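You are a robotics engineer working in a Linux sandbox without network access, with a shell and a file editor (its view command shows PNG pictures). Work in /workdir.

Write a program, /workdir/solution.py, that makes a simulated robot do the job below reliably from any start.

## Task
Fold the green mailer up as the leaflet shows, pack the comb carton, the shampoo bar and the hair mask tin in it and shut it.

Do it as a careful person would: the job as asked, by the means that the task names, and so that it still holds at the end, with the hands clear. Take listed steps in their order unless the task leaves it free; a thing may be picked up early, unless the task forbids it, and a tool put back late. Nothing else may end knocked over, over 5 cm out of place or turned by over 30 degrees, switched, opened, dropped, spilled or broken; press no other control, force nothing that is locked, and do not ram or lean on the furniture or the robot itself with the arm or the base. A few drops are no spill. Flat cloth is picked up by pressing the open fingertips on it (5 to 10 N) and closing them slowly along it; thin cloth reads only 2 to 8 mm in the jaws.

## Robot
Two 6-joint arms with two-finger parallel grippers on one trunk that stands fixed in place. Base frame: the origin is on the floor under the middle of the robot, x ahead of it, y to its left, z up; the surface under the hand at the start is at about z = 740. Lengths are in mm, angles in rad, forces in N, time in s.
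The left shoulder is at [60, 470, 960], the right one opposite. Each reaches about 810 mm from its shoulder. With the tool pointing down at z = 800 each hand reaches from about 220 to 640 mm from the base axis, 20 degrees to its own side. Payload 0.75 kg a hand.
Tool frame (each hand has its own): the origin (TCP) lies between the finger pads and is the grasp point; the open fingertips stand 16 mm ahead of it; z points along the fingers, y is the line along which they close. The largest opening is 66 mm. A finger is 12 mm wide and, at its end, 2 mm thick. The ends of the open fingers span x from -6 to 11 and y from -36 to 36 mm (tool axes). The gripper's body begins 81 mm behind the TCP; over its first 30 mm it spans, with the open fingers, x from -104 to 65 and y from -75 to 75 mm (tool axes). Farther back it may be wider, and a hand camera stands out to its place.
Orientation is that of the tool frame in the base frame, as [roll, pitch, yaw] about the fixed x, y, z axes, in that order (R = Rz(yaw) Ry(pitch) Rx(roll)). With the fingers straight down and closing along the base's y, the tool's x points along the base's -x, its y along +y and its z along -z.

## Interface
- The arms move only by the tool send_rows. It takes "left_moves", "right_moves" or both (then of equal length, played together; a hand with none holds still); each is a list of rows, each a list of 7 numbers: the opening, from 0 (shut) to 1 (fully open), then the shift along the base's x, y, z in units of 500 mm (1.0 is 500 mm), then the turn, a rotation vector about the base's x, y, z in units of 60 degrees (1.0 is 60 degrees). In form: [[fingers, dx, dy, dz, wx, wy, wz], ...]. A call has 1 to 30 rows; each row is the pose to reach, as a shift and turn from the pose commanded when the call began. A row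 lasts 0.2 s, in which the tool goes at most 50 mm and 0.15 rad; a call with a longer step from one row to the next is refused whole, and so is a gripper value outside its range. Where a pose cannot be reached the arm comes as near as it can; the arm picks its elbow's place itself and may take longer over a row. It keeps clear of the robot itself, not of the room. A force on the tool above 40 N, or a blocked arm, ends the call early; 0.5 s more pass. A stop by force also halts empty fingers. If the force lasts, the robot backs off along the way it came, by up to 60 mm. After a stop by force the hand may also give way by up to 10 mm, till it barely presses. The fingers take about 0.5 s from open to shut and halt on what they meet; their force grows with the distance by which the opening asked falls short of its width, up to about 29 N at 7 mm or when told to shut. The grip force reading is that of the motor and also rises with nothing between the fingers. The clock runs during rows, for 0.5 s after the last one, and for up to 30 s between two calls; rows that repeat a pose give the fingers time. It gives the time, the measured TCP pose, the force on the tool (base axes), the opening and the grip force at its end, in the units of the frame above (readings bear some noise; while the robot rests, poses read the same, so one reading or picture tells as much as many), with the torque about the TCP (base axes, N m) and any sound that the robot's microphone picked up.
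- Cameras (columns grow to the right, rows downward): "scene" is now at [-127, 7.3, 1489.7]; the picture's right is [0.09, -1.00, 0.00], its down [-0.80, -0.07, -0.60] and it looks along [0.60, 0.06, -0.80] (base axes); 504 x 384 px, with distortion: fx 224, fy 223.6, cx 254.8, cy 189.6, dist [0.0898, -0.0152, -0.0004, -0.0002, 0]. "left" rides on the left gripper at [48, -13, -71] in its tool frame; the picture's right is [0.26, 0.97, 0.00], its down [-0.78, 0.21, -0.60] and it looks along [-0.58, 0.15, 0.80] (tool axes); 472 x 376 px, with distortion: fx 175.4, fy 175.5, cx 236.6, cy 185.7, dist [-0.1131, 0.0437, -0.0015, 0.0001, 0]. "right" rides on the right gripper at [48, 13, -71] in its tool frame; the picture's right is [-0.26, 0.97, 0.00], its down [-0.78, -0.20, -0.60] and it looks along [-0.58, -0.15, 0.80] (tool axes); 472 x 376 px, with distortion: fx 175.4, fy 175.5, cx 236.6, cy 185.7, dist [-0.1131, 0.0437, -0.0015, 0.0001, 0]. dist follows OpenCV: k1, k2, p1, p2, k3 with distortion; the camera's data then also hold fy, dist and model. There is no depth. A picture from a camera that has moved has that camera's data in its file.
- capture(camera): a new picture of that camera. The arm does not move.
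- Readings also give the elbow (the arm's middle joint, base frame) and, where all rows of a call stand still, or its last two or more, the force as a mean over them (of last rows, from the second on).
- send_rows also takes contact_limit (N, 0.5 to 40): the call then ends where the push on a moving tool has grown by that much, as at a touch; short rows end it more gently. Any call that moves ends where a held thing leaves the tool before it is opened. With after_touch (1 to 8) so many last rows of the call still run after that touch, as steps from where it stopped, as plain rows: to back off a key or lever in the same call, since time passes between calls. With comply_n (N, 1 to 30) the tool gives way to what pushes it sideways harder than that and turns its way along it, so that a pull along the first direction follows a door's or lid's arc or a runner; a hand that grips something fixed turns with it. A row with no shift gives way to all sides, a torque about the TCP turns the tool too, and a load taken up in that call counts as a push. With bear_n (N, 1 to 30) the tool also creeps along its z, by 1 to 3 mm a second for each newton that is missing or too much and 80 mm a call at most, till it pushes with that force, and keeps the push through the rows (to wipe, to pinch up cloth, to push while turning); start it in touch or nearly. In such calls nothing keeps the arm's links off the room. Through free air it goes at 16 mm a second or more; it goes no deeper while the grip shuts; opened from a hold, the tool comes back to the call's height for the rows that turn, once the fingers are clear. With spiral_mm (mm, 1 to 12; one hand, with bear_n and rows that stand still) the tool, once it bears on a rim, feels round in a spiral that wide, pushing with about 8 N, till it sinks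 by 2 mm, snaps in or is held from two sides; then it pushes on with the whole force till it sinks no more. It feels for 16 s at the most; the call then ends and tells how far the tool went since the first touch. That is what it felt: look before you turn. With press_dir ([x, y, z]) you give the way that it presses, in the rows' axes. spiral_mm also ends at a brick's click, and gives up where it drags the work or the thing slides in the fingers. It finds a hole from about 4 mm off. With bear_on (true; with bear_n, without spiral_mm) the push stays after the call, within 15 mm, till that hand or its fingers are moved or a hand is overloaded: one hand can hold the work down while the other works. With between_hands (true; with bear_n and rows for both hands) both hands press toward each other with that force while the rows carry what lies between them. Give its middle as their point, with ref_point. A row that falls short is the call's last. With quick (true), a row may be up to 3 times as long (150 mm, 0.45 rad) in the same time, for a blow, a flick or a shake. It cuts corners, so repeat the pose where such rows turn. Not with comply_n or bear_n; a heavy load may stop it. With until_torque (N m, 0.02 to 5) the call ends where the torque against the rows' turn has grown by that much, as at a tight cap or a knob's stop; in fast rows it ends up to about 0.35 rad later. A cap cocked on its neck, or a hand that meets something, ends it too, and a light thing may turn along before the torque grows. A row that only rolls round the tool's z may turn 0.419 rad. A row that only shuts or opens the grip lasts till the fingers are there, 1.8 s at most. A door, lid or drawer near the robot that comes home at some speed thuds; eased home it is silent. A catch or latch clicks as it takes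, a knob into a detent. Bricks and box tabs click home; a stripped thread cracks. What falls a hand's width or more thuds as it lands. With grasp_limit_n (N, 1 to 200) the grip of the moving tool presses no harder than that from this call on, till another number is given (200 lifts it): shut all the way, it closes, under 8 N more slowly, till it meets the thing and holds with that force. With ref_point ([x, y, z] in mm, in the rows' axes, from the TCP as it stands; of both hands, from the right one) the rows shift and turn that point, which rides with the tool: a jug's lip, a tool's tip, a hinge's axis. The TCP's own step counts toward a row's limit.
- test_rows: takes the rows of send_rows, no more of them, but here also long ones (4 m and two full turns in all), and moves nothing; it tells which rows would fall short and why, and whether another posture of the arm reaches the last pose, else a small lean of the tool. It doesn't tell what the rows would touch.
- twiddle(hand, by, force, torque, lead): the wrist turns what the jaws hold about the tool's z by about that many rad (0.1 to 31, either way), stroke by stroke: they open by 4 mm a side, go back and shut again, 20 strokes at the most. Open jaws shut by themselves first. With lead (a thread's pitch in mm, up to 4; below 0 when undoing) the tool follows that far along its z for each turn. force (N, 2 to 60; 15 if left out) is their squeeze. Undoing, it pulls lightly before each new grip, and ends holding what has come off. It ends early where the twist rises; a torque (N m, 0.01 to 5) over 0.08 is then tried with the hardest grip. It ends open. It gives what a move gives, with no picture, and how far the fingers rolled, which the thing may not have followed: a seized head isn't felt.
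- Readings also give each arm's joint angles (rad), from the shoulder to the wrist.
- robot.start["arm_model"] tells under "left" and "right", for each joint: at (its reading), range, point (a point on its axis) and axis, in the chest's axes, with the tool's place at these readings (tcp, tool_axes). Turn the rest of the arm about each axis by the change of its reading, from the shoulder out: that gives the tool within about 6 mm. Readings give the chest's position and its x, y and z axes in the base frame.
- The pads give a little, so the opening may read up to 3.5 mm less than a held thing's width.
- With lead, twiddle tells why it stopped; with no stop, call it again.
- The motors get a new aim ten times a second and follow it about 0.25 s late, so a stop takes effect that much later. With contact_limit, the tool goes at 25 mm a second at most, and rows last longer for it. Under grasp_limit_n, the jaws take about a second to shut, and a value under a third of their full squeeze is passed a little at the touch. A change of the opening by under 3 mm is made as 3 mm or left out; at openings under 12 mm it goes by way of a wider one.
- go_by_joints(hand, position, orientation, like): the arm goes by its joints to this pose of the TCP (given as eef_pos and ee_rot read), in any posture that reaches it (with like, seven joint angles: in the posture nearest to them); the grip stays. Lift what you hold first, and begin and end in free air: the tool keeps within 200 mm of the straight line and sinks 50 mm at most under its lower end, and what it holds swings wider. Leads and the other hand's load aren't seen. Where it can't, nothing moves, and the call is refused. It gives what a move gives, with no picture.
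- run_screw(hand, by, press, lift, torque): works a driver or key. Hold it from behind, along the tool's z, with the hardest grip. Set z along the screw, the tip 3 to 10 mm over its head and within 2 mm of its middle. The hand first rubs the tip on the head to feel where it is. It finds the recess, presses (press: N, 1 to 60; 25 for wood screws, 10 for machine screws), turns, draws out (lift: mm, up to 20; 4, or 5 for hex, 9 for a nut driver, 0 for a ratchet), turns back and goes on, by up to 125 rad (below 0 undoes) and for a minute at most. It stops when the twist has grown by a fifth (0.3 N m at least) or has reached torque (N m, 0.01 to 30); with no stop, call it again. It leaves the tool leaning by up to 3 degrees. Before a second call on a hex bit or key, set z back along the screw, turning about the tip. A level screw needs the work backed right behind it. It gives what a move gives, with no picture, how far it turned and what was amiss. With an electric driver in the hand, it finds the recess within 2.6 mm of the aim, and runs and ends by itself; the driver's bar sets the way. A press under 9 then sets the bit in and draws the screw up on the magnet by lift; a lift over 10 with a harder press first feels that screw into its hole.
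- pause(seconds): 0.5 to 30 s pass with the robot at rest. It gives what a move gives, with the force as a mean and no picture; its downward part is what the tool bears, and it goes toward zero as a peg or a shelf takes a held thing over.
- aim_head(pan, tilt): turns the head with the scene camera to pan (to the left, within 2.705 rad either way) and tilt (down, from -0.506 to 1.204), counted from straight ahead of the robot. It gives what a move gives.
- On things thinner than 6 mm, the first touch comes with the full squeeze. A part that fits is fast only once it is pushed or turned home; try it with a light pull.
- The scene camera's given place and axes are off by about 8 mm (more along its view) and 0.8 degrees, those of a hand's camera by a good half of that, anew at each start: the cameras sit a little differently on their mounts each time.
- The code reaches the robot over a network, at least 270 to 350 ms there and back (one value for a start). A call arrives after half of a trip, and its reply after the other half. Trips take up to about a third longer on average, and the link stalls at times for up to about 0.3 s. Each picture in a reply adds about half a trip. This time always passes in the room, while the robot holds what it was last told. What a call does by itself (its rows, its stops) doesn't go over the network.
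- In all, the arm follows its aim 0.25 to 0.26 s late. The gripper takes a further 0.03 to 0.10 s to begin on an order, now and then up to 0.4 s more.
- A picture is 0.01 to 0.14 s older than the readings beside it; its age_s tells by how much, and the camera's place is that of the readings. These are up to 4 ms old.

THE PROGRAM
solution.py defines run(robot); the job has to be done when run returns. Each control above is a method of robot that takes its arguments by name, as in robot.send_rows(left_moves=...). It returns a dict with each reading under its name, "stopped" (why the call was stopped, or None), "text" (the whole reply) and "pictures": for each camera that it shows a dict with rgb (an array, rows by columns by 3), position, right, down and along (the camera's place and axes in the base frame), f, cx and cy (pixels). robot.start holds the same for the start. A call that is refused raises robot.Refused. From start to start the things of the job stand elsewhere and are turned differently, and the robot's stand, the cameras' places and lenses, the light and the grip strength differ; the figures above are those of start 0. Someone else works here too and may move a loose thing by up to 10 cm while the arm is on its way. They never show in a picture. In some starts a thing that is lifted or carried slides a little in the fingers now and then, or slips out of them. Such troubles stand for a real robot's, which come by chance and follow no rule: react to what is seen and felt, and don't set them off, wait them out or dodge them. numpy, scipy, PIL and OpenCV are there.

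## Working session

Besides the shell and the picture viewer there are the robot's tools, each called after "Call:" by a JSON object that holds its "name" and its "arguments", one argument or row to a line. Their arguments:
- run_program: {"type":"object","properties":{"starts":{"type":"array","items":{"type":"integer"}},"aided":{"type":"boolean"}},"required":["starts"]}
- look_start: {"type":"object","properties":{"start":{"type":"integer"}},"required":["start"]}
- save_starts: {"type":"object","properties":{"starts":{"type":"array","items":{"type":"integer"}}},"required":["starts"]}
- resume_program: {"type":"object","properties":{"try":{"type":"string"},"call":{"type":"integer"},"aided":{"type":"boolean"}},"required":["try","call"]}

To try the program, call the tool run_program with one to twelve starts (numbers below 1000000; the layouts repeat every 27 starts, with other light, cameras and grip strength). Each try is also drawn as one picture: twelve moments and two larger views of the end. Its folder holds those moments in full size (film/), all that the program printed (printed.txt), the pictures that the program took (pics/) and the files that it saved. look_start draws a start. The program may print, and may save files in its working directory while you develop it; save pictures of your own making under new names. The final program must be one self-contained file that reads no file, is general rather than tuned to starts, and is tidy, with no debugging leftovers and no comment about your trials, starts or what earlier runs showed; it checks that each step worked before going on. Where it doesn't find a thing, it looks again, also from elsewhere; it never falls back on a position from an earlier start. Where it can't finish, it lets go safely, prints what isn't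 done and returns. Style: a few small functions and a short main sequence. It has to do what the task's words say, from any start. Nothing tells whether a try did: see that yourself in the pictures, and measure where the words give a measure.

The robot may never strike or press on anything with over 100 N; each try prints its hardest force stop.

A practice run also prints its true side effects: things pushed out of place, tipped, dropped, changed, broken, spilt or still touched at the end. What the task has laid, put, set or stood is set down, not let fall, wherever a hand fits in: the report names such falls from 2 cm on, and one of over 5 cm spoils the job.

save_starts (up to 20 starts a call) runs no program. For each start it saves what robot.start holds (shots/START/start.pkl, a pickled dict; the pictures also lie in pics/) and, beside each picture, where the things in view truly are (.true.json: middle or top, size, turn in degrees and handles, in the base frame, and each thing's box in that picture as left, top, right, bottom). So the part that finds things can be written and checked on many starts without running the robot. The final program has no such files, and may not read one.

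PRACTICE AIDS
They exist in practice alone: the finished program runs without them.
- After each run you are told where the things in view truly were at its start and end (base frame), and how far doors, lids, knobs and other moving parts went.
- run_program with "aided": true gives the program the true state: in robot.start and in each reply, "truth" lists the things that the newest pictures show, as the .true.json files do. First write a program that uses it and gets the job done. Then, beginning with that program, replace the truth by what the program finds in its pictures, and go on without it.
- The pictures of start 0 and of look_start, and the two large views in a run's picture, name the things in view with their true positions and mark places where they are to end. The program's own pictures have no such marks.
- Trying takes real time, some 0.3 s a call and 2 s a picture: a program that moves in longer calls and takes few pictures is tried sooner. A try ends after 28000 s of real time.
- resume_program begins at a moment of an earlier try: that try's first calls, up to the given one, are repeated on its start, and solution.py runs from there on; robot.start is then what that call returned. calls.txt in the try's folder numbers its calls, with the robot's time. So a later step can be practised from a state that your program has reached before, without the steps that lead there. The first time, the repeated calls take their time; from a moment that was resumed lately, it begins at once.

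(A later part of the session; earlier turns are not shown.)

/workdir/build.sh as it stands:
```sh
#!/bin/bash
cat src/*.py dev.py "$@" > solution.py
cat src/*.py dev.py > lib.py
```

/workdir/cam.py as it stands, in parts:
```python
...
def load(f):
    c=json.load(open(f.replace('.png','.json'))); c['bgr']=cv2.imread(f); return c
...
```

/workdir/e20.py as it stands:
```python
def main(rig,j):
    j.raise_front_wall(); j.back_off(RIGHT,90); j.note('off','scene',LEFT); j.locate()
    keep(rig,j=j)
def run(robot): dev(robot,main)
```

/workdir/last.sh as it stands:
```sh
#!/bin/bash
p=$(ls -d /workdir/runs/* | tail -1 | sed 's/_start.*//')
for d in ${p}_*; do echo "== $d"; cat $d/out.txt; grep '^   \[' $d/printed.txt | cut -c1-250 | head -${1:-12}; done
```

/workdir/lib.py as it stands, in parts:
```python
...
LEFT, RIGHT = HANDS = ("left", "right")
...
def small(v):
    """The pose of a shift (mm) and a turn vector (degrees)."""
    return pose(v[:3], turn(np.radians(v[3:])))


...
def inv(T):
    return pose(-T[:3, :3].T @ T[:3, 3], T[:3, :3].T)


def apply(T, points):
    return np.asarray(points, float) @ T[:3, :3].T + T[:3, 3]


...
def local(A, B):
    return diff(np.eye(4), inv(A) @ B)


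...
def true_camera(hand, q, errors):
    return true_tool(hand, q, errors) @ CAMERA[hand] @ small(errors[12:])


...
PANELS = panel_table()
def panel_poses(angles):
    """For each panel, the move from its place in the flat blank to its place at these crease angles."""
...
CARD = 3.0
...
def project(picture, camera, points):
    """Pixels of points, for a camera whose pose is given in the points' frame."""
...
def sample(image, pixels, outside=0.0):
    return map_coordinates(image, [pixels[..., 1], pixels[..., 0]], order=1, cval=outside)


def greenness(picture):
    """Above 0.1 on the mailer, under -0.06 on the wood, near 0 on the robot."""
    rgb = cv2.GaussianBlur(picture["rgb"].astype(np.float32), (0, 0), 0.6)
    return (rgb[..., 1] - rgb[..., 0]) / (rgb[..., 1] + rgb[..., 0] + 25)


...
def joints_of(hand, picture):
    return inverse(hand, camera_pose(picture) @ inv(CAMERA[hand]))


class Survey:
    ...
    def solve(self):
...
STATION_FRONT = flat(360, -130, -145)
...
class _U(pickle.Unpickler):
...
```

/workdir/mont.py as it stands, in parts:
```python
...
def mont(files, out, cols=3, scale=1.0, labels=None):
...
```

```bash
cd /workdir; cat src/e_fold.py dev.py dry.py
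```

```text
# ----------------------------------------------------------------- folding

STATION_FRONT = flat(360, -130, -145)


def axes(lean, toward, roll=0):
    """Tool axes: the fingers point down and, by lean degrees, towards a compass direction."""
    return rot(Z, toward) @ rot(Y, -lean) @ DOWN @ rot(Z, roll)


def tip_at(point, R, tip=TIP):
    return pose(np.array(point, float) - R @ tip, R)


def lower_tip(R, opening):
    return TIP - np.sign(R[2, 1]) * (opening / 2 + 1) * Y


def mix(a, b, u):
    return a + (b - a) * u


class Job:
    def __init__(self, rig, box):
        self.rig, self.box, self.angles = rig, box, {}

    def on(self, name, angles):
        """The pose of a panel, with some creases at other angles than they have."""
        return self.box @ panel_poses({**self.angles, **angles})[name]

    def travel(self, hand, T, opening):
        self.rig.go({hand: by_joints(self.rig[hand], T)}, speed=200, opening={hand: opening})
        self.rig.settle(hand)

    def park(self, hand):
        self.rig.go({hand: by_joints(self.rig[hand], parked(hand))}, speed=200)

    def back_off(self, hand, distance=50, opening=None):
        arm = self.rig[hand]
        self.rig.go({}, opening={hand: arm.opening if opening is None else opening}, push={hand: [0, 0, 0]}, rest=1)
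        self.rig.go({hand: arm.goal @ pose([0, 0, -distance])})

    def hold_floor(self, hand, x, y, R, force=17):
        self.travel(hand, self.box @ tip_at([x, y, 85], R), 0)
        self.rig.go({hand: self.box @ tip_at([x, y, 2], R)})
        self.rig.go({}, push={hand: [0, 0, -force]}, rest=1)

    def peel_ear(self):
        """One fingertip presses beside the right back ear's crease, the other lifts its edge by friction."""
        rig, ear = self.rig, "right back ear"
        grip = lambda angle, z, shift: pose([0, 0, z]) @ self.on(ear, {ear: angle}) @ tip_at(
            [146.5 - shift, 88, 0], axes(2.9, 180, 90), TIP - 30 * Y)
        top = max(a for a in range(25, 51, 5) if a == 25 or margin(rig[RIGHT].joints(grip(a, 6, 0))) > 0.06)
        self.travel(RIGHT, grip(-1.5, 25, 0), 60)
        rig.go({RIGHT: grip(-1.5, -1, 0)}, speed=40)
        rig.go({}, push={RIGHT: [0, 0, -11]}, rest=1)
        self.note("down")
        rig.go({RIGHT: lambda u: grip(mix(-1.5, 2, u), -2, 2 * u)}, speed=4, opening={RIGHT: 40})
        rig.go({RIGHT: lambda u: grip(mix(2, top, u), -2, 2.5)}, speed=60)
        rig.run(grasp_limit_n=7)
        self.note("peeled %d" % top, RIGHT)
        rig.go({RIGHT: grip(top, 6, 2.5)}, opening={RIGHT: rig[RIGHT].gap + 6}, push={RIGHT: [0, 0, 0]}, rest=1)
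        rig.go({RIGHT: grip(top / 2, 55, 0)})
        rig.run(grasp_limit_n=200)

    def ear_grip(self, angle, radius=37):
        ear = "right back ear"
        return self.on(ear, {ear: angle}) @ tip_at([90 + radius, 88, 1.5], axes(90, 180, 90))

    def pinch_ear(self):
        rig, R = self.rig, axes(50, 180, 90)
        low = lambda x, z: self.box @ tip_at([x, 88, z], R, lower_tip(R, 26))
        self.travel(RIGHT, low(152, 30), 26)
        rig.go({RIGHT: low(150, 5)}, speed=60)
        rig.go({RIGHT: low(129, 5)}, speed=40)
        self.note("under", RIGHT)
        rig.go({RIGHT: self.ear_grip(40)}, speed=20, opening={RIGHT: 0}, rest=2)
        self.note("pinched", RIGHT)
        rig.go({RIGHT: lambda u: self.ear_grip(mix(40, 90, u))})
        self.angles["right back ear"] = 90

    def carry(self, hand, goal, limit=None, lift=4):
        """Slides the held mailer over the table."""
        grip, start = inv(self.box) @ self.rig[hand].goal, self.box
        def way(u):
            box = between(start, goal, u)
            back = min(0, limit - apply(box, RIM)[:, 0].max()) if limit else 0
            return pose([back, 0, lift * min(1, 8 * u, 8 - 8 * u)]) @ box @ grip
        self.rig.go({hand: way}, speed=70)
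        self.box = way(1) @ inv(grip)

    def tilt(self, hand, point, axis, degrees, grip):
        """Tips the held mailer about a line of its own frame."""
        self.rig.go({hand: self.box @ pose(point, rot(axis, degrees)) @ pose(-np.array(point, float)) @ grip}, speed=50)

    def raise_front_wall(self):
        rig, R, x = self.rig, axes(50, 55, -90), -35
        grip = inv(self.box) @ rig[RIGHT].goal
        rig.go({RIGHT: self.ear_grip(120)}, rest=3)
        rig.go({RIGHT: self.box @ grip})
        low = lambda y, z: self.box @ tip_at([x, y, z], R, lower_tip(R, 40))
        self.travel(LEFT, low(-150, 35), 40)
        self.tilt(RIGHT, [0, 300, 0], X, -3.2, grip)
        rig.go({LEFT: low(-148, 4)}, speed=60)
        self.note("lifted", "scene", LEFT)
        rig.go({LEFT: low(-117, 4)}, speed=50)
        self.tilt(RIGHT, [0, 300, 0], X, 0, grip)
        self.back_off(RIGHT, 45, 24)
        self.note("under", "scene", LEFT)
        self.hold_floor(RIGHT, 35, 25, axes(22, -135, 90))
        self.note("held", "scene", LEFT)
        arc = lambda angle, opening: self.box @ tip_at(
            apply(panel_poses({"front": angle})["front"], [x, -117, -1]), R, lower_tip(R, opening))
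        rig.go({LEFT: lambda u: arc(mix(5, 70, u), 40)}, speed=70)
        rig.go({LEFT: arc(75, 22)}, opening={LEFT: 22})
        self.note("75", LEFT)
        rig.go({LEFT: lambda u: arc(mix(75, 162, u), 22)}, speed=70, rest=15)
        self.note("162", LEFT)
        rig.go({LEFT: lambda u: arc(mix(162, 80, u), 22)}, speed=100)
        self.back_off(LEFT, 40)


# ---- development helpers
np.set_printoptions(precision=1,suppress=True,linewidth=200)
import pickle, base64, zlib, traceback, sys
class Spy:
    """Counts calls, logs replies and truth."""
    def __init__(s,robot,n=0):
        s.r=robot; s.start=robot.start; s.Refused=robot.Refused; s.n=n; s.log=[]; s.truth={}; s.note(robot.start); s.t=robot.start.get('t',0)
    def note(s,o):
        for t in o.get('truth') or []: s.truth[t['name'].replace('green mailer ','')]=dict(t,n=s.n)
    def __getattr__(s,name):
        f=getattr(s.r,name)
        def call(**k):
            o=f(**k); s.n+=1; s.note(o); s.t=o.get('t',s.t)
            s.log.append((s.n,name,k,o))
            if name=='send_rows':
                extra=[l for l in o['text'].split('\n') if not l.startswith(('t:','left_','right_','chest','head','left joints allow','right joints allow'))]
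                if extra: print('   [%d]'%s.n,extra)
            return o
        return call
SHORT={'front wall':'F','back wall':'B','left front ear':'lfe','right front ear':'rfe','left back ear':'lbe','right back ear':'rbe','left outer wall':'LO','left wall top':'LT','left inner wall':'LI','right outer wall':'RO','right wall top':'RT','right inner wall':'RI','lid':'lid','left lid wing':'lw','right lid wing':'rw','tuck flap':'tuck'}
OUT=[]
def say(*a):
    OUT.append(' '.join(str(x) for x in a)); print(*a)
def tell(rig,label='',cams=(),B=None):
    rig.run(); r=rig.robot; n0=r.n
    for c in cams: rig.look(c)
    T=r.truth; m=T.get('green mailer')
    s='[%d %.0fs] %s '%(r.n,r.t,label)
    if m: s+='box%s %d t%d%s | '%([int(v) for v in m['centre']],m['yaw'],m['tilt'],'' if m['n']>=n0 else '?')
    s+=' '.join('%s%d'%(v,T[k]['now']) for k,v in SHORT.items() if k in T and T[k]['n']>=n0 and abs(T[k]['now'])>=1)
    for h in HANDS:
        a=rig[h]
        if a.tool[2,3]<950: s+=' | %s %s e%s F%s g%.0f'%(h[0],np.round(apply(inv(B) if B is not None else np.eye(4),apply(a.tool,TIPDEV))).astype(int),np.round((inv(B)[:3,:3] if B is not None else np.eye(3))@diff(a.goal,a.tool)[:3]).astype(int),np.round(a.force).astype(int),a.gap)
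    say(s)
TIPDEV=np.array([2.5,0,16.])
STATES={}
def keep(rig,**k):
    rig.run(); r=rig.robot; rig.robot=None; rep=rig.reply; rig.reply=None
    STATES[r.n]=pickle.dumps(dict(rig=rig,**k)); rig.robot=r; rig.reply=rep; say('KEPT at call',r.n)
class _U(pickle.Unpickler):
    def find_class(s,m,n): return globals()[n] if n in ('Rig','Arm','Survey','Mailer','Job') else super().find_class(m,n)
def dev(robot,fn):
    import io
    sys.modules.setdefault(__name__,type(sys)(__name__)).__dict__.update({k:v for k,v in globals().items() if isinstance(v,type)})
    st=globals().get('RESUME')
    spy=Spy(robot,st[0] if st else 0)
    try:
        if st:
            k=_U(io.BytesIO(zlib.decompress(base64.b64decode(st[1])))).load(); k['rig'].robot=spy; k['rig'].reply=robot.start; fn(**k)
        else: fn(Rig(spy))
    except Exception: say(traceback.format_exc()[-900:])
    pickle.dump(STATES,open('states.pkl','wb')); pickle.dump(spy.log,open('log.pkl','wb')); open('out.txt','w').write('\n'.join(OUT)+'\n')
    print('\n'*3000)

DRY=False
def _note(self,label,*cams):
    tell(self.rig,label,cams,self.box)
def _locate(self,*cams):
    if DRY: return
    for c in cams or ('scene',): self.rig.look(c)
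    m=self.rig.robot.truth['green mailer']; B=self.gauge@flat(m['centre'][0],m['centre'][1],m['yaw'])
    say('   moved',local(self.box,B)[[0,1,5]]); self.box=B
def newjob(rig,sv):
    j=Job(rig,sv.blank)
    if not DRY:
        rig.look('scene'); m=rig.robot.truth['green mailer']; j.gauge=sv.blank@inv(flat(m['centre'][0],m['centre'][1],m['yaw']))
    return j
Job.note=_note; Job.locate=_locate
# dry.py exp.py [RUN CALL]: plays an experiment on an ideal robot and reports the least clearances
import sys,pickle,glob,io
src=''.join(open(f).read() for f in sorted(glob.glob('src/*.py'))+['dev.py',sys.argv[1]]); exec(src)
h=open('hand.py').read(); exec(h[h.index('def boxpts'):])
from scipy.spatial import cKDTree
DRY=True
run_,call=(sys.argv[2:4] or ('011',32))
k=_U(io.BytesIO(pickle.load(open(glob.glob(f'runs/{run_}*')[0]+'/states.pkl','rb'))[int(call)])).load()
LOW={}; ROWS=[0]; ANG={}; 
def dry_run(self,**o):
    q,self.queue=self.queue,[]; ROWS[0]+=len(q)
    for row in q:
        P={}
        for h in HANDS:
            T=true_tool(h,row[h][0],self[h].errors); H=handpts(row[h][1]); p=P[h]=apply(T,np.vstack(list(H.values()))); m=(p[:,2]>780)&(p[:,2]<850)
            for n,v in ((h[0]+'.margin',margin(row[h][0])*100),(h[0]+'.plat',p[m,0].min(initial=999)),(h[0]+'.far',-p[:,0].max()),(h[0]+'.low',apply(T,np.vstack([H[k] for k in('rail','mount','cam')]))[:,2].min()-740)): LOW[n]=min(LOW.get(n,1e9),v)
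        LOW['hh']=min(LOW.get('hh',1e9),cKDTree(P[LEFT]).query(P[RIGHT][::3])[0].min())
    for h in HANDS: self[h].q=self[h].aim.copy()
Rig.run=dry_run; Rig.look=lambda s,c:s.run()
def tell(rig,label='',cams=(),B=None):
    rig.run(); bad={k:int(v) for k,v in LOW.items() if v<{'margin':15,'plat':205,'far':-600,'low':25,'hh':30}[k.split('.')[-1]]}
    if bad: print('%5.0fs'%(ROWS[0]*.2),label,bad)
    LOW.clear()
def keep(rig,**k): tell(rig,'keep')
say=lambda *a: print(*a) if not str(a[0]).startswith('  ') else None
main(**k); tell(k['rig'],'end'); print('rows time',ROWS[0]*.2)
```

```bash
cd /workdir; cat src/c_see.py src/d_cal.py; cat hand.py; cat res.py; cat mont.py; cat lay.py
```

```text
# ------------------------------------------------------------------ vision
# The mailer's own frame: origin under the middle of its floor, x to its right, y to its lid.

CARD = 3.0
HALF_OUTLINE = [
    [(10, -130), (90, -130)], [(92, -128), (118, -126.5), (143, -111), (143, -62.5)],
    [(145, -60.5), (164, -60.5)], [(172, -55), (241, -55), (241, -46)], [(241, -17), (241, 17)],
    [(241, 46), (241, 55), (172, 55)], [(164, 60.5), (145, 60.5)],
    [(143, 62.5), (143, 111), (118, 126.5), (98, 128)],
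    [(96, 136), (108, 142), (125, 157), (143, 180), (143, 215), (83, 237)],
    [(76, 247), (76, 290), (73.6, 299), (67, 305.6), (58, 308), (0, 308)]]


def outline_points(step=3.0):
    """Points on the flat blank's rim, and the rim's outward normals there."""
    points, normals = [], []
    for line in HALF_OUTLINE:
        for a, b in zip(np.array(line[:-1], float), np.array(line[1:], float)):
            n, d = max(int(np.linalg.norm(b - a) / step), 1), unit(b - a)
            for x, y in a + (np.arange(n)[:, None] + 0.5) / n * (b - a):
                points += [[x, y, CARD], [-x, y, CARD]]
                normals += [[d[1], -d[0], 0], [-d[1], -d[0], 0]]
    return np.array(points), np.array(normals)


RIM, RIM_OUT = outline_points()


def camera_pose(picture):
    return pose(picture["position"], frame(picture["along"], picture["right"]))


def project(picture, camera, points):
    """Pixels of points, for a camera whose pose is given in the points' frame."""
    p = apply(inv(camera), points)
    depth = np.maximum(p[..., 2], 1e-3)
    x, y = np.clip(p[..., 0] / depth, -9, 9), np.clip(p[..., 1] / depth, -9, 9)
    k1, k2, p1, p2, _ = picture.get("dist", np.zeros(5))
    r = x * x + y * y
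    k = 1 + k1 * np.minimum(r, 4) + k2 * np.minimum(r, 4) ** 2
    u = x * k + 2 * p1 * x * y + p2 * (r + 2 * x * x)
    v = y * k + p1 * (r + 2 * y * y) + 2 * p2 * x * y
    return np.stack([u * picture["f"] + picture["cx"], v * picture.get("fy", picture["f"]) + picture["cy"]], -1)


def sample(image, pixels, outside=0.0):
    return map_coordinates(image, [pixels[..., 1], pixels[..., 0]], order=1, cval=outside)


def greenness(picture):
    """Above 0.1 on the mailer, under -0.06 on the wood, near 0 on the robot."""
    rgb = cv2.GaussianBlur(picture["rgb"].astype(np.float32), (0, 0), 0.6)
    return (rgb[..., 1] - rgb[..., 0]) / (rgb[..., 1] + rgb[..., 0] + 25)


def rim_score(picture, cameras, inset):
    """For each camera pose (mailer's frame), how much of the rim has green inside and wood outside."""
    signed = cv2.GaussianBlur(np.clip((greenness(picture) - 0.02) * 10, -1, 1), (0, 0), 1.5)
    pairs = RIM[::3] + np.array([-inset, inset])[:, None, None] * RIM_OUT[::3]
    values = sample(signed, np.array([project(picture, C, pairs) for C in cameras]))
    return (np.maximum(values[:, 0], 0) * np.maximum(-values[:, 1], 0)).sum(1)


def grid(*axes):
    return np.stack(np.meshgrid(*axes), -1).reshape(-1, len(axes))


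def find_rim(picture, camera, green, reach):
    """The rim points that show near their projections: (points, pixels, normals in the picture)."""
    pixels = project(picture, camera, RIM)
    along = project(picture, camera, RIM + np.cross(RIM_OUT, Z)) - pixels
    normals = along[:, ::-1] * [1, -1] / (np.linalg.norm(along, axis=1, keepdims=True) + 1e-9)
    normals *= np.sign(np.sum(normals * (project(picture, camera, RIM + RIM_OUT) - pixels), 1, keepdims=True))
    s = np.arange(-reach - 2, reach + 2.01, 0.5)
    g = sample(green, pixels[:, None] + s[:, None] * normals[:, None], np.nan)
    drop = np.nan_to_num(np.where((g[:, :-8] > 0.1) & (g[:, 8:] < -0.05), g[:, 3:-5] - g[:, 5:-3], 0))
    weight = drop * (abs(np.arange(drop.shape[1]) - drop.argmax(1)[:, None]) <= 2)
    found = drop.max(1) > 0.03
    shift = (weight * s[4:-4]).sum(1)[found] / weight.sum(1)[found]
    return RIM[found], pixels[found] + shift[:, None] * normals[found], normals[found]


def fit_blank(picture, camera, reaches=(10, 7, 5, 3, 3)):
    """The camera's pose in the flat blank's frame, a whitening matrix of its error, and the points that fit."""
    green = greenness(picture)
    for reach in reaches:
        points, pixels, normals = find_rim(picture, camera, green, reach)
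        off = lambda C: np.sum((project(picture, C, points) - pixels) * normals, 1)
        for _ in range(3):
            r = off(camera)
            J = np.column_stack([(off(camera @ small(e)) - r) / 0.01 for e in np.eye(6) * 0.01])
            w = 1 / (1 + (5 * r / reach) ** 2)
            H = J.T @ (J * w[:, None]) + np.eye(6) * 0.01
            camera = camera @ small(-np.linalg.solve(H, J.T @ (w * r)))
    spread = np.linalg.inv(H) * 1.2 + np.diag([0.5, 0.5, 0.5, 0.1, 0.1, 0.1]) ** 2
    return camera, np.linalg.cholesky(np.linalg.inv(spread)).T, int((abs(r) < 0.8).sum())


def blank_from_scene(picture):
    """The flat blank's pose in the base frame, or None."""
    camera = camera_pose(picture)
    cells = np.c_[grid(np.arange(100, 640, 8.0), np.arange(-600, 400, 8.0)), np.zeros(68 * 125) + TABLE]
    green = cells[sample(greenness(picture), project(picture, camera, cells)) > 0.1]
    if len(green) < 300:
        return None
    best = np.r_[np.median(green[:, :2], axis=0) - [40, 0], -90]
    for shift, angle, count, inset in ((75, 60, 13, 18), (14, 10, 7, 12), (4, 3, 7, 10)):
        steps = np.linspace(-1, 1, count)
        tried = best + grid(steps * shift, steps * shift, steps * angle)
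        score = rim_score(picture, [inv(flat(*t)) @ camera for t in tried], inset)
        best = tried[score.argmax()]
    return best if score.max() > 15 else None


def blank_from_hand(picture, camera, doubt):
    """Fits the blank from a camera pose (blank's frame) whose axes may be off by doubt degrees."""
    for span, count, inset in ((doubt, int(doubt) + 2, 9), (1.5, 4, 6)):
        steps = np.linspace(-span, span, count)
        tried = [camera @ small(np.r_[0, 0, 0, t]) for t in grid(steps, steps, steps)]
        camera = tried[rim_score(picture, tried, inset).argmax()]
    return fit_blank(picture, camera)


# ------------------------------------------------------------- calibration

# Views of the blank: point looked at (mailer's frame), distance, lean outwards, lean aside, roll.
VIEWS = [(0, 40, 300, 5, 0, 0), (0, 0, 210, 25, 30, 30), (0, 60, 200, 25, 25, 100), (0, 100, 230, 25, -5, 150),
         (0, 40, 190, 30, -30, 70), (0, 20, 200, 10, -25, -30), (0, 60, 220, 10, 0, -110)]
HULL = np.array([[0, y, 16] for y in (-36, 36)] + [[-104, y, z] for y in (-25, 25) for z in (-81, -140)]
                + [[x, y, z] for x in (-35, 35) for y in (-75, 75) for z in (-81, -125)] + [[65, 0, -70]])


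def leaning(hand, point, out, aside=0, roll=0):
    """Tool axes that lean away from the shoulder by out degrees, as seen from there towards point."""
    x, y = (point - shoulder(hand))[:2]
    return turn(Z * np.arctan2(y, x)) @ rot(Y, -out) @ rot(X, aside) @ DOWN @ rot(Z, roll)


def parked(hand):
    point = np.array([340.0, 340.0 * SIDE[hand], 980.0])
    return pose(point, leaning(hand, point, 10))


def view_pose(arm, target, distance, out, aside, roll, floor=TABLE + 50):
    """A pose from which the hand's camera has target in the half of its picture that the fingers leave free."""
    for more in range(0, 60, 5):
        R = leaning(arm.name, target, out + more, aside, roll)
        camera = pose(R=R) @ CAMERA[arm.name]
        T = pose(target - apply(camera, distance * unit([0, -0.4, 1])), R)
        hull = apply(T, HULL)
        T[2, 3] += max(0, floor - hull[:, 2].min(), 880 - hull[hull[:, 0] < 215, 2].min(initial=880))
        if margin(arm.joints(T)) > 0.12 and hull[:, 0].max() < 630:
            return T
    return None


def by_joints(arm, T):
    """A path to T that is straight in the joints."""
    a, b, errors = arm.aim.copy(), arm.joints(T), arm.errors.copy()
    return lambda u: true_tool(arm.name, a + u * (b - a), errors)


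def joints_of(hand, picture):
    return inverse(hand, camera_pose(picture) @ inv(CAMERA[hand]))


class Survey:
    """Finds the arms' errors and the flat blank's poses from the hand cameras' views of the blank."""

    def __init__(self, rig, blank):
        self.rig, self.guess = rig, np.array(blank)
        self.blanks, self.views = [np.array(blank)], []

    @property
    def blank(self):
        return flat(*self.blanks[-1])

    def add(self, hand, picture):
        q = joints_of(hand, picture)
        known = sum(view[0] == hand for view in self.views)
        camera = inv(self.blank) @ true_camera(hand, q, self.rig[hand].errors)
        camera, weights, count = blank_from_hand(picture, camera, (9, 7, 5, 3)[min(known, 3)])
        if count < 130:
            return False
        self.views.append((hand, q, camera, weights, len(self.blanks) - 1))
        self.solve()
        return True

    def solve(self):
        def residuals(x):
            errors, blanks = dict(zip(HANDS, x[:36].reshape(2, 18) * ERROR_SPREAD)), x[36:].reshape(-1, 3)
            return np.concatenate(
                [x[:36], (blanks[0] - self.guess) / [12, 12, 1], (blanks - self.blanks).ravel() / 100]
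                + [W @ local(flat(*blanks[i]) @ C, true_camera(h, q, errors[h])) for h, q, C, W, i in self.views])

        start = np.concatenate([self.rig[h].errors / ERROR_SPREAD for h in HANDS] + self.blanks)
        x = descend(residuals, start, 4)
        for hand, errors in zip(HANDS, x[:36].reshape(2, 18)):
            self.rig[hand].errors = errors * ERROR_SPREAD
        self.blanks = list(x[36:].reshape(-1, 3))
        self.misfit = residuals(x)

    def look_round(self, hand, views):
        arm, good = self.rig[hand], 0
        for x, y, distance, out, aside, roll in views:
            s = SIDE[hand]
            T = view_pose(arm, apply(self.blank, [x, y, 0]), distance, out, aside * s, roll * s)
            if T is not None:
                self.rig.go({hand: by_joints(arm, T)}, speed=200, rest=1)
                good += self.add(hand, self.rig.look(hand))
        return good


def calibrate(rig):
    for hand in HANDS:
        rig.home(hand, parked(hand))
    blank = blank_from_scene(rig.look("scene"))
    survey = Survey(rig, blank)
    for hand in (RIGHT, LEFT):
        survey.look_round(hand, VIEWS)
        rig.go({hand: by_joints(rig[hand], parked(hand))}, speed=200)
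    rig.run()
    return survey
from lib import *
def boxpts(x,y,z,n=8):
    g=grid(*[np.linspace(a,b,max(2,int((b-a)/n)+1)) for a,b in (x,y,z)]); 
    return g[(np.isin(g[:,0],x)|np.isin(g[:,1],y)|np.isin(g[:,2],z))]
def handpts(g):
    P={}
    f=[]
    for d in np.arange(0,82,3.):
        for s in (1,-1):
            for x in np.linspace(-5-d*.28,5+d*.28,5):
                for y in (0,2+min(d*.44,32)): f.append([2.5+x,s*(g/2+y),16-d])
    f=np.array(f); P['tip']=f[f[:,2]>3]; P['fing']=f[f[:,2]<=3]
    w=max(62,g/2+42)
    P['rail']=boxpts((-30,30),(-w,w),(-111,-70)); P['body']=boxpts((-35,35),(-35,35),(-210,-111))
    P['mount']=boxpts((-104,-30),(-22,22),(-140,-88)); P['cam']=boxpts((30,65),(-28,28),(-111,-68))
    return P
def pdist(name,T,pts):
    p=apply(inv(T),pts); poly=np.array(PANELS[name][3],float); a=poly; b=np.roll(poly,-1,0); d=b-a
    r=p[:,None,:2]-a; t=np.clip((r*d).sum(2)/(d*d).sum(1),0,1); e=np.linalg.norm(r-t[...,None]*d,axis=2).min(1)
    ins=((d[:,0]*r[...,1]-d[:,1]*r[...,0])>=0).all(1)
    return np.hypot(np.where(ins,0,e),np.maximum(abs(p[:,2]-1.5)-1.5,0)).min()
def clear(T,g,angles,lim=10,B=None,hand=None,other=None):
    """T: tool in the mailer frame"""
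    out=[]; PP=panel_poses(angles); H={k:apply(T,v) for k,v in handpts(g).items()}
    for k,p in H.items():
        for n in PANELS:
            d=pdist(n,PP[n],p)
            if d<lim and k!='tip': out.append('%s-%s %.0f'%(k,n,d))
        if p[:,2].min()<lim and k not in('tip','fing'): out.append('%s-table %.0f'%(k,p[:,2].min()))
        if B is not None:
            b=apply(B,p); m=(b[:,2]<850)&(b[:,2]>780)
            if m.any() and b[m,0].min()<200: out.append('%s-platform %.0f'%(k,b[m,0].min()))
    if hand: out.append('margin %.2f'%margin(inverse(hand,B@T)))
    if other:
        from scipy.spatial import cKDTree
        out.append('other %.0f'%cKDTree(apply(other[0],np.vstack(list(handpts(other[1]).values())))).query(np.vstack(list(H.values())))[0].min())
    return out
I=np.eye(4)
# res.py RUN CALL : appends the kept state to solution.py
import sys,pickle,base64,zlib,glob
d=glob.glob('/workdir/runs/'+sys.argv[1]+'*')[0]
S=pickle.load(open(d+'/states.pkl','rb')); n=int(sys.argv[2])
open('/workdir/solution.py','a').write('\nRESUME=(%d,%r)\n'%(n,base64.b64encode(zlib.compress(S[n]))))
print(d)
import sys, cv2, numpy as np
def mont(files, out, cols=3, scale=1.0, labels=None):
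    ims=[]
    for i,f in enumerate(files):
        im=cv2.imread(f) if isinstance(f,str) else f
        if scale!=1: im=cv2.resize(im,None,fx=scale,fy=scale,interpolation=cv2.INTER_CUBIC if scale>1 else cv2.INTER_AREA)
        im=im.copy()
        lab=labels[i] if labels else (f[-28:] if isinstance(f,str) else str(i))
        cv2.putText(im,lab,(3,12),cv2.FONT_HERSHEY_SIMPLEX,0.45,(0,255,255),1)
        ims.append(im)
    h=max(i.shape[0] for i in ims); w=max(i.shape[1] for i in ims)
    rows=(len(ims)+cols-1)//cols
    M=np.zeros((rows*h,cols*w,3),np.uint8)
    for k,im in enumerate(ims):
        M[k//cols*h:k//cols*h+im.shape[0],k%cols*w:k%cols*w+im.shape[1]]=im
    cv2.imwrite(out,M)
if __name__=='__main__':
    mont(sys.argv[4:],sys.argv[1],int(sys.argv[2]),float(sys.argv[3]))
import json,glob,numpy as np,cv2
from lib import *
def layout(s):
    d={}
    for f in glob.glob(f'shots/{s}/pics/*.true.json'):
        j=json.load(open(f)); j=j if isinstance(j,list) else j.get('things',j)
        for t in j: d[t['name']]=t
    return d
SIZES={'comb carton':(110,42),'shampoo bar':(72,48),'hair mask tin':(56,56)}
if __name__=='__main__':
    tiles=[]
    for s in range(27):
        d=layout(s); m=d['green mailer']; im=np.full((210,300,3),255,np.uint8)
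        P=lambda p:np.int32(np.c_[(400-p[:,1])*.3,(750-p[:,0])*.3])
        B=flat(*m['centre'][:2],m['yaw'])
        for x,y in P(apply(flat(350,-90,-90),RIM)): im[min(max(y,0),209),min(max(x,0),299)]=(255,0,0)
        for x,y in P(apply(B,RIM)): cv2.circle(im,(int(x),int(y)),1,(0,160,0),-1)
        for k,(a,b) in SIZES.items():
            if k in d:
                t=d[k]; cv2.polylines(im,[P(apply(flat(*t['centre'][:2],t['yaw']),[[a/2,b/2,0],[-a/2,b/2,0],[-a/2,-b/2,0],[a/2,-b/2,0]]))],True,(0,0,255))
        cv2.line(im,(0,int(575*.3)),(299,int(575*.3)),(0,0,0)); cv2.putText(im,str(s),(3,15),0,.5,(0,0,0)); cv2.rectangle(im,(0,0),(299,209),(150,150,150))
        tiles.append(im)
        print(s,[int(v) for v in m['centre'][:2]],int(m['yaw']),[k for k in d if not k.startswith('green') and k not in SIZES])
    tiles+= [np.zeros_like(im)]*3
    cv2.imwrite('v/a.png',np.vstack([np.hstack(tiles[i:i+5]) for i in range(0,30,5)]))
```

Call:
{"name": "resume_program", "arguments": {
  "try": "runs/035_start9",
  "call": 49,
  "aided": true
}}

```text
start 9: the program ran to its end; ended at 147 s after 20 calls; force stops 0; side effects: none; picture: runs/036_start9/film.png
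truly, at the start (base frame, mm): green mailer middle [345.0, -78.0, 741.0], turned -98.0 degrees; comb carton middle [568.0, 249.0, 748.0], turned 157.0 degrees; green mailer inside top [349.0, -79.0, 743.0], turned -98.0 degrees; shampoo bar middle [431.0, 246.0, 750.0], turned 174.0 degrees; hair mask tin middle [485.0, 117.0, 749.0], turned -18.0 degrees; green mailer left inner wall middle [374.0, 126.0, 741.0], turned to 0.0 degrees (shut 90.0, open 0.0); green mailer front wall middle [252.0, -65.0, 741.0], turned to 0.0 degrees (shut 90.0, open 0.0); green mailer back wall middle [439.0, -91.0, 741.0], turned to -0.0 degrees (shut 90.0, open 0.0); green mailer right outer wall middle [327.0, -206.0, 741.0], turned to -0.0 degrees (shut 90.0, open 0.0); green mailer left wall top middle [368.0, 88.0, 741.0], turned to 0.0 degrees (shut 90.0, open 0.0); green mailer right front ear middle [237.0, -180.0, 741.0], turned to -0.0 degrees (shut 90.0, open 0.0); green mailer right back ear middle [421.0, -206.0, 741.0], turned to 0.0 degrees (shut 90.0, open 0.0); green mailer right wall top middle [322.0, -244.0, 741.0], turned to 0.0 degrees (shut 90.0, open 0.0); green mailer left outer wall middle [363.0, 50.0, 741.0], turned to -0.0 degrees (shut 90.0, open 0.0); green mailer left front ear middle [269.0, 50.0, 741.0], turned to -0.0 degrees (shut 90.0, open 0.0); green mailer left back ear middle [453.0, 24.0, 741.0], turned to 0.0 degrees (shut 90.0, open 0.0)
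truly, at the end (base frame, mm): green mailer middle [378.0, -138.0, 742.0], turned -149.0 degrees; comb carton middle [568.0, 249.0, 748.0], turned 157.0 degrees; green mailer inside top [380.0, -141.0, 743.0], turned -149.0 degrees; shampoo bar middle [431.0, 246.0, 750.0], turned 174.0 degrees; hair mask tin middle [523.0, 109.0, 749.0], turned 9.0 degrees; green mailer front wall middle [345.0, -83.0, 776.0], turned to 82.1 degrees (shut 90.0, open 0.0); green mailer right back ear middle [337.0, -271.0, 764.0], turned to 59.2 degrees (shut 90.0, open 0.0); green mailer left front ear middle [443.0, -20.0, 775.0], turned to -7.7 degrees (shut 90.0, open 0.0); green mailer right outer wall middle [267.0, -204.0, 742.0], turned to 0.1 degrees (shut 90.0, open 0.0); green mailer back wall middle [426.0, -219.0, 742.0], turned to 0.0 degrees (shut 90.0, open 0.0); green mailer right front ear middle [244.0, -140.0, 775.0], turned to -7.7 degrees (shut 90.0, open 0.0); green mailer right wall top middle [234.0, -224.0, 742.0], turned to 0.1 degrees (shut 90.0, open 0.0); green mailer right inner wall middle [201.0, -243.0, 742.0], turned to 0.1 degrees (shut 90.0, open 0.0); green mailer left outer wall middle [488.0, -71.0, 742.0], turned to 0.2 degrees (shut 90.0, open 0.0); green mailer right lid wing middle [381.0, -354.0, 742.0], turned to 0.3 degrees (shut 90.0, open 0.0); green mailer lid middle [474.0, -299.0, 742.0], turned to -0.0 degrees (shut 90.0, open 0.0)
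truly, parts that move: green mailer left inner wall turns from 90 (shut) to 0 (open) degrees: 0 at the start, 0 to 0 on the way, 0 at the end; green mailer front wall turns from 90 (shut) to 0 (open) degrees: 0 at the start, 0 to 144.7 on the way, 82.1 at the end; green mailer back wall turns from 90 (shut) to 0 (open) degrees: -0 at the start, -0.5 to 1.8 on the way, 0 at the end; green mailer right outer wall turns from 90 (shut) to 0 (open) degrees: -0 at the start, -0.3 to 0.3 on the way, 0.1 at the end; green mailer left wall top turns from 90 (shut) to 0 (open) degrees: 0 at the start, 0 to 0.3 on the way, 0.3 at the end; green mailer right front ear turns from 90 (shut) to 0 (open) degrees: -0 at the start, -22.1 to -0 on the way, -7.7 at the end; green mailer right back ear turns from 90 (shut) to 0 (open) degrees: 0 at the start, 0 to 88.9 on the way, 59.2 at the end; green mailer right wall top turns from 90 (shut) to 0 (open) degrees: 0 at the start, 0 to 0.1 on the way, 0.1 at the end
```

```bash
cd /workdir; ./last.sh; ls runs/036_start9/pics
```

```text
== /workdir/runs/036_start9
[54 121s] lifted box[367, -128, 757] -145 t4 | lfe1 rbe87 lid1 | l [ -28 -137   19] e[-1  0 -1] F[-7 10  7] g40 | r [90 91 51] e[-1  0  0] F[ 2  3 -7] g2
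[57 125s] under box[371, -131, 746] -145 t3 | B1 lfe1 rbe59 lid1 | l [ -28 -107   19] e[-1 -1 -1] F[-7 11  7] g40 | r [91 90 82] e[ 0  1 -1] F[ 0 -1 -9] g24
[61 132s] held box[371, -132, 741] -145 t0 | F9 lfe1 lbe1 rbe59 | l [ -28 -106   19] e[-1  0 -1] F[ 0  0 -4] g40 | r [37 24  2] e[ 2 -1  0] F[ 5  2 22] g0
[63 135s] 75 box[374, -133, 741] -146 t0 | F61 lfe1 lbe1 rbe59 | l [-31 -74  60] e[ 0 -4 -6] F[-11  14   5] g22 | r [36 25  2] e[1 0 0] F[ 4  2 12] g0
[65 141s] 162 box[378, -138, 741] -149 t0 | F144 lfe-22 rfe-22 lbe1 rbe59 | l [-29   4  42] e[ 1  2 11] F[-12  17  13] g21 | r [36 28  2] e[1 3 0] F[-1 -3 11] g0
[68 146s] off box[378, -138, 742] -149 t0 | F82 lfe-7 rfe-7 lbe1 rbe59 | l [-47 -91  91] e[ 1 -1 -2] F[  8 -13  -9] g22 | r [59 48 84] e[ 0 -1 -2] F[ 9  7 -7] g0
   moved [-4.6 15.7 -5. ]
KEPT at call 69
066_scene.json
066_scene.png
071_scene.json
071_scene.png
072_left.json
072_left.png
074_scene.json
074_scene.png
075_left.json
075_left.png
078_scene.json
078_scene.png
079_left.json
079_left.png
081_left.json
081_left.png
084_left.json
084_left.png
086_scene.json
086_scene.png
087_left.json
087_left.png
088_scene.json
088_scene.png
```

View /workdir/runs/036_start9/film.png

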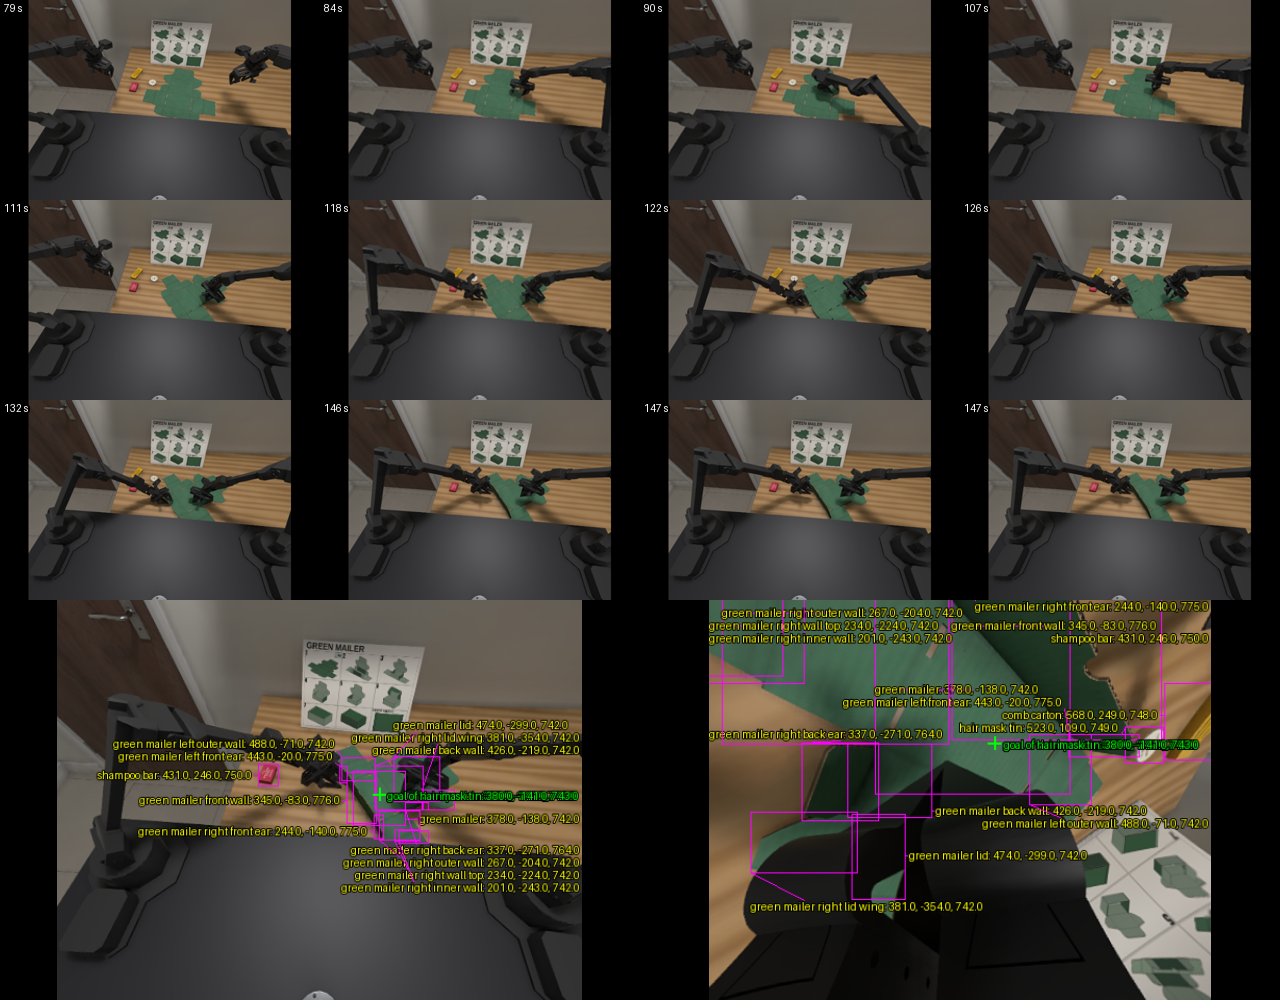

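```bash
cd /workdir; p=runs/036_start9/pics; python3 mont.py v/a.png 3 1 $p/072_left.png $p/075_left.png $p/079_left.png $p/081_left.png $p/084_left.png $p/087_left.png; python3 mont.py v/b.png 1 1.6 start0/pics/000_scene.png
```

```text
(no output)
```

View /workdir/v/a.png

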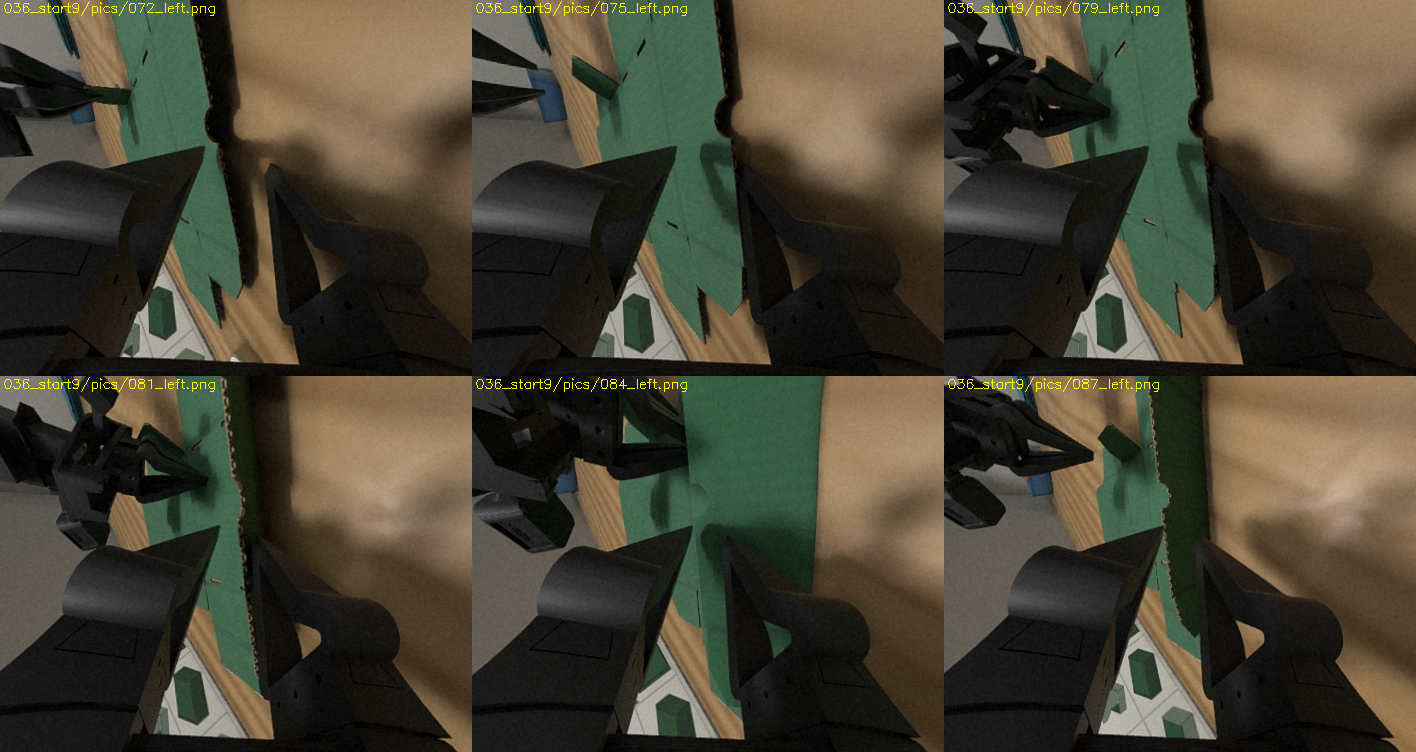

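```bash
cd /workdir; cat > src/c_track.py <<'EOF'


# ------------------------------------------- the partly folded mailer's pose

def rays_of(picture, pixels):
    """Unit rays, in the camera's axes, through pixels."""
    K = np.array([[picture["f"], 0, picture["cx"]], [0, picture.get("fy", picture["f"]), picture["cy"]], [0, 0, 1]])
    flat_rays = cv2.undistortPointsIter(np.array(pixels, float).reshape(-1, 1, 2), K, np.array(picture["dist"], float),
                                        None, None, (cv2.TERM_CRITERIA_COUNT, 20, 0))[:, 0]
    rays = np.c_[flat_rays, np.ones(len(flat_rays))]
    return rays / np.linalg.norm(rays, axis=1, keepdims=True)


def green_border(picture, most=500):
    """The pixels at which the mailer's green meets the table's wood."""
    green = greenness(picture)
    mask = np.uint8(green > 0.03)
    rows, columns = np.nonzero(mask - cv2.erode(mask, cv2.getStructuringElement(cv2.MORPH_CROSS, (3, 3))))
    slope = np.stack(np.gradient(cv2.GaussianBlur(green, (0, 0), 1.3))[::-1], -1)[rows, columns]
    out = -slope / (np.linalg.norm(slope, axis=1, keepdims=True) + 1e-9)
    pixels = np.c_[columns, rows]
    line = lambda steps: pixels[:, None] + np.array(steps)[:, None] * out[:, None]
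    g = sample(green, line([-2, 3, 5, 7]), np.nan)
    d = sample(picture["rgb"] @ np.array([-1.0, 1, 0]), line(np.arange(-2, 3.1, 0.5)))
    inside = np.clip((d - d[:, -1:]) / np.maximum(d[:, :1] - d[:, -1:], 1), 0, 1).sum(1) * 0.5 - 2.25
    border = (pixels + inside[:, None] * out)[(g[:, 0] > 0.1) & (g[:, 1:].max(1) < -0.05)]
    return border[::len(border) // most + 1]


CORNERS = np.array([[[*outline[min(i, len(outline) - 1)], 0, 1] for i in range(10)]
                    for *_, outline in PANELS.values()], float)


def beyond(poses, eye, rays):
    """By what angle each ray from eye passes outside each panel; below 0 it meets the panel."""
    facing = np.sign(np.einsum("pi,pi->p", eye - poses[:, :3, 3], poses[:, :3, 2]) - CARD / 2)
    corners = CORNERS + np.where(facing > 0, CARD, 0)[:, None, None] * np.array([0, 0, 1, 0])
    corners = np.einsum("pij,pkj->pki", poses[:, :3], corners) - eye
    normals = np.cross(corners, np.roll(corners, -1, 1)) * facing[:, None, None]
    size = np.linalg.norm(normals, axis=2, keepdims=True)
    return (normals / (size + 1e-9) @ rays.T - (size < 1e-6)).max(1)


class View:
    """A picture with the true pose of its camera."""

    def __init__(self, picture, camera):
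        self.picture, self.camera = picture, camera
        border = green_border(picture)
        self.rays = rays_of(picture, border) if len(border) else np.zeros((0, 3))

    def misses(self, poses, shift=np.zeros(6)):
        camera = self.camera @ small(shift)
        return beyond(poses, camera[:3, 3], self.rays @ camera[:3, :3].T).min(0) * self.picture["f"]


def placed(box, angles):
    poses = panel_poses(angles)
    return box @ np.array([poses[name] for name in PANELS])


def fit_mailer(views, box, angles, doubts, slide=10):
    """The pose and crease angles that fit the views, their standard errors, and the share of the border that fits."""
    names = list(doubts)
    scale = np.array([slide, slide, slide / 2.5] + [doubts[name] for name in names])
    n, wobble = len(scale), np.array([0.7] * 3 + [0.2] * 3)

    def state(x):
        dx, dy, yaw, *folds = x[:n] * scale
        return (box @ small([dx, dy, 0, 0, 0, yaw]),
                {**angles, **{name: angles.get(name, 0) + fold for name, fold in zip(names, folds)}})

    x = np.zeros(n + 6 * len(views))
    for width in (16, 16, 12, 8, 8, 5, 3, 2, 1.5, 1.5):
        models = [placed(*state(x + e)) for e in np.eye(n + 1, len(x), -1) * 0.01]
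        H, slope, fitting = np.eye(len(x)), x.copy(), []
        for i, view in enumerate(views):
            own = slice(n + 6 * i, n + 6 * i + 6)
            r = view.misses(models[0], x[own] * wobble)
            J = np.zeros((len(r), len(x)))
            J[:, :n] = np.transpose([view.misses(model, x[own] * wobble) - r for model in models[1:]]) / 0.01
            J[:, own] = np.transpose([view.misses(models[0], (x[own] + e) * wobble) - r for e in np.eye(6) * 0.1]) / 0.1
            w = 1 / (1 + (r / width) ** 2) ** 2 / (2 + width) ** 2 * (abs(J).max(1, initial=0) < 150)
            H += J.T @ (J * w[:, None])
            slope += J.T @ (w * r)
            fitting += list(abs(r) < 2)
        x -= np.linalg.solve(H, slope)
    errors = np.sqrt(np.diag(np.linalg.inv(H)))[:n] * scale
    return *state(x), dict(zip(["x", "y", "yaw"] + names, errors)), np.mean(fitting or 0)
EOF
cat > vis.py <<'EOF'
from lib import *
import json,glob,io,time
import lib
def loadpic(f):
    j=json.load(open(f[:-4]+'.json')); j['rgb']=cv2.imread(f)[...,::-1].copy(); return j
def state(run,call=None):
    S=pickle.load(open(glob.glob(f'runs/{run}*')[0]+'/states.pkl','rb')); return lib._U(io.BytesIO(S[call or max(S)])).load()
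def draw(view,box,angles):
    im=view.picture['rgb'][...,::-1].copy(); im=(255*(im/255.)**.7).astype(np.uint8); P=placed(box,angles)
    for T,(n,(_,_,_,o)) in zip(P,PANELS.items()):
        o=np.array(o+o[:1],float); pts=np.concatenate([np.linspace(a,b,int(np.linalg.norm(b-a)/4)+2) for a,b in zip(o,o[1:])])
        w=apply(T,np.c_[pts,np.full(len(pts),1.5)]); ok=apply(inv(view.camera),w)[:,2]>20
        for u,v in project(view.picture,view.camera,w[ok]):
            if 0<=u<im.shape[1]-1 and 0<=v<im.shape[0]-1: im[int(v+.5),int(u+.5)]=(0,255,255)
    r=view.misses(P)
    for (u,v),e in zip(green_border(view.picture),r): im[int(v+.5),int(u+.5)]=(255,255,0) if abs(e)<2 else (0,0,255)
    return im
EOF
./build.sh e20.py; cat > t.py <<'EOF'
from vis import *
from mont import mont
k=state('036'); rig,j=k['rig'],k['j']; p='runs/036_start9/pics/'
ims=[]
B0=STATION_FRONT
for f,ang,d in (('079_left',{'front':10,'right back ear':60},{'front':10,'right back ear':15}),('081_left',{'front':70,'right back ear':60},{'front':15,'right back ear':15}),('084_left',{'front':160,'right back ear':60},{'front':15,'right back ear':15,'left front ear':15,'right front ear':15}),('087_left',{'front':90,'right back ear':60},{'front':15,'right back ear':15,'left front ear':15,'right front ear':15})):
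    pic=loadpic(p+f+'.png'); v=View(pic,true_camera(LEFT,joints_of(LEFT,pic),rig[LEFT].errors)); t=time.time()
    b,a,e,s=fit_mailer([v],B0,ang,d); print(f,len(v.rays),'%.2fs'%(time.time()-t),local(B0,b)[[0,1,5]],{k:round(v) for k,v in a.items()},np.array(list(e.values())),round(s,2)); ims.append(draw(v,b,a))
print(local(B0,j.box))
mont(ims,'v/a.png',2,1.4)
EOF
python3 t.py
```

```text
079_left 474 0.04s [-3.4  3.9 -0.4] {'front': 11, 'right back ear': 59} [1.8 1.5 0.4 0.9 3.1] 0.87
081_left 297 0.04s [-3.8  8.2 -1.6] {'front': 68, 'right back ear': 58} [ 2.3  1.8  0.6 10.7  3.3] 0.89
084_left 495 0.05s [-4.6 13.1 -4.3] {'front': 159, 'right back ear': 59, 'left front ear': 0, 'right front ear': 0} [ 2.   0.9  0.3 14.1  4.  15.  15. ] 0.95
087_left 250 0.04s [-4.1 15.  -4.4] {'front': 93, 'right back ear': 58, 'left front ear': 0, 'right front ear': 0} [ 2.6  1.4  0.5 14.7  4.1 15.  15. ] 0.86
[-4.7 13.5  0.   0.   0.  -4.2]
```

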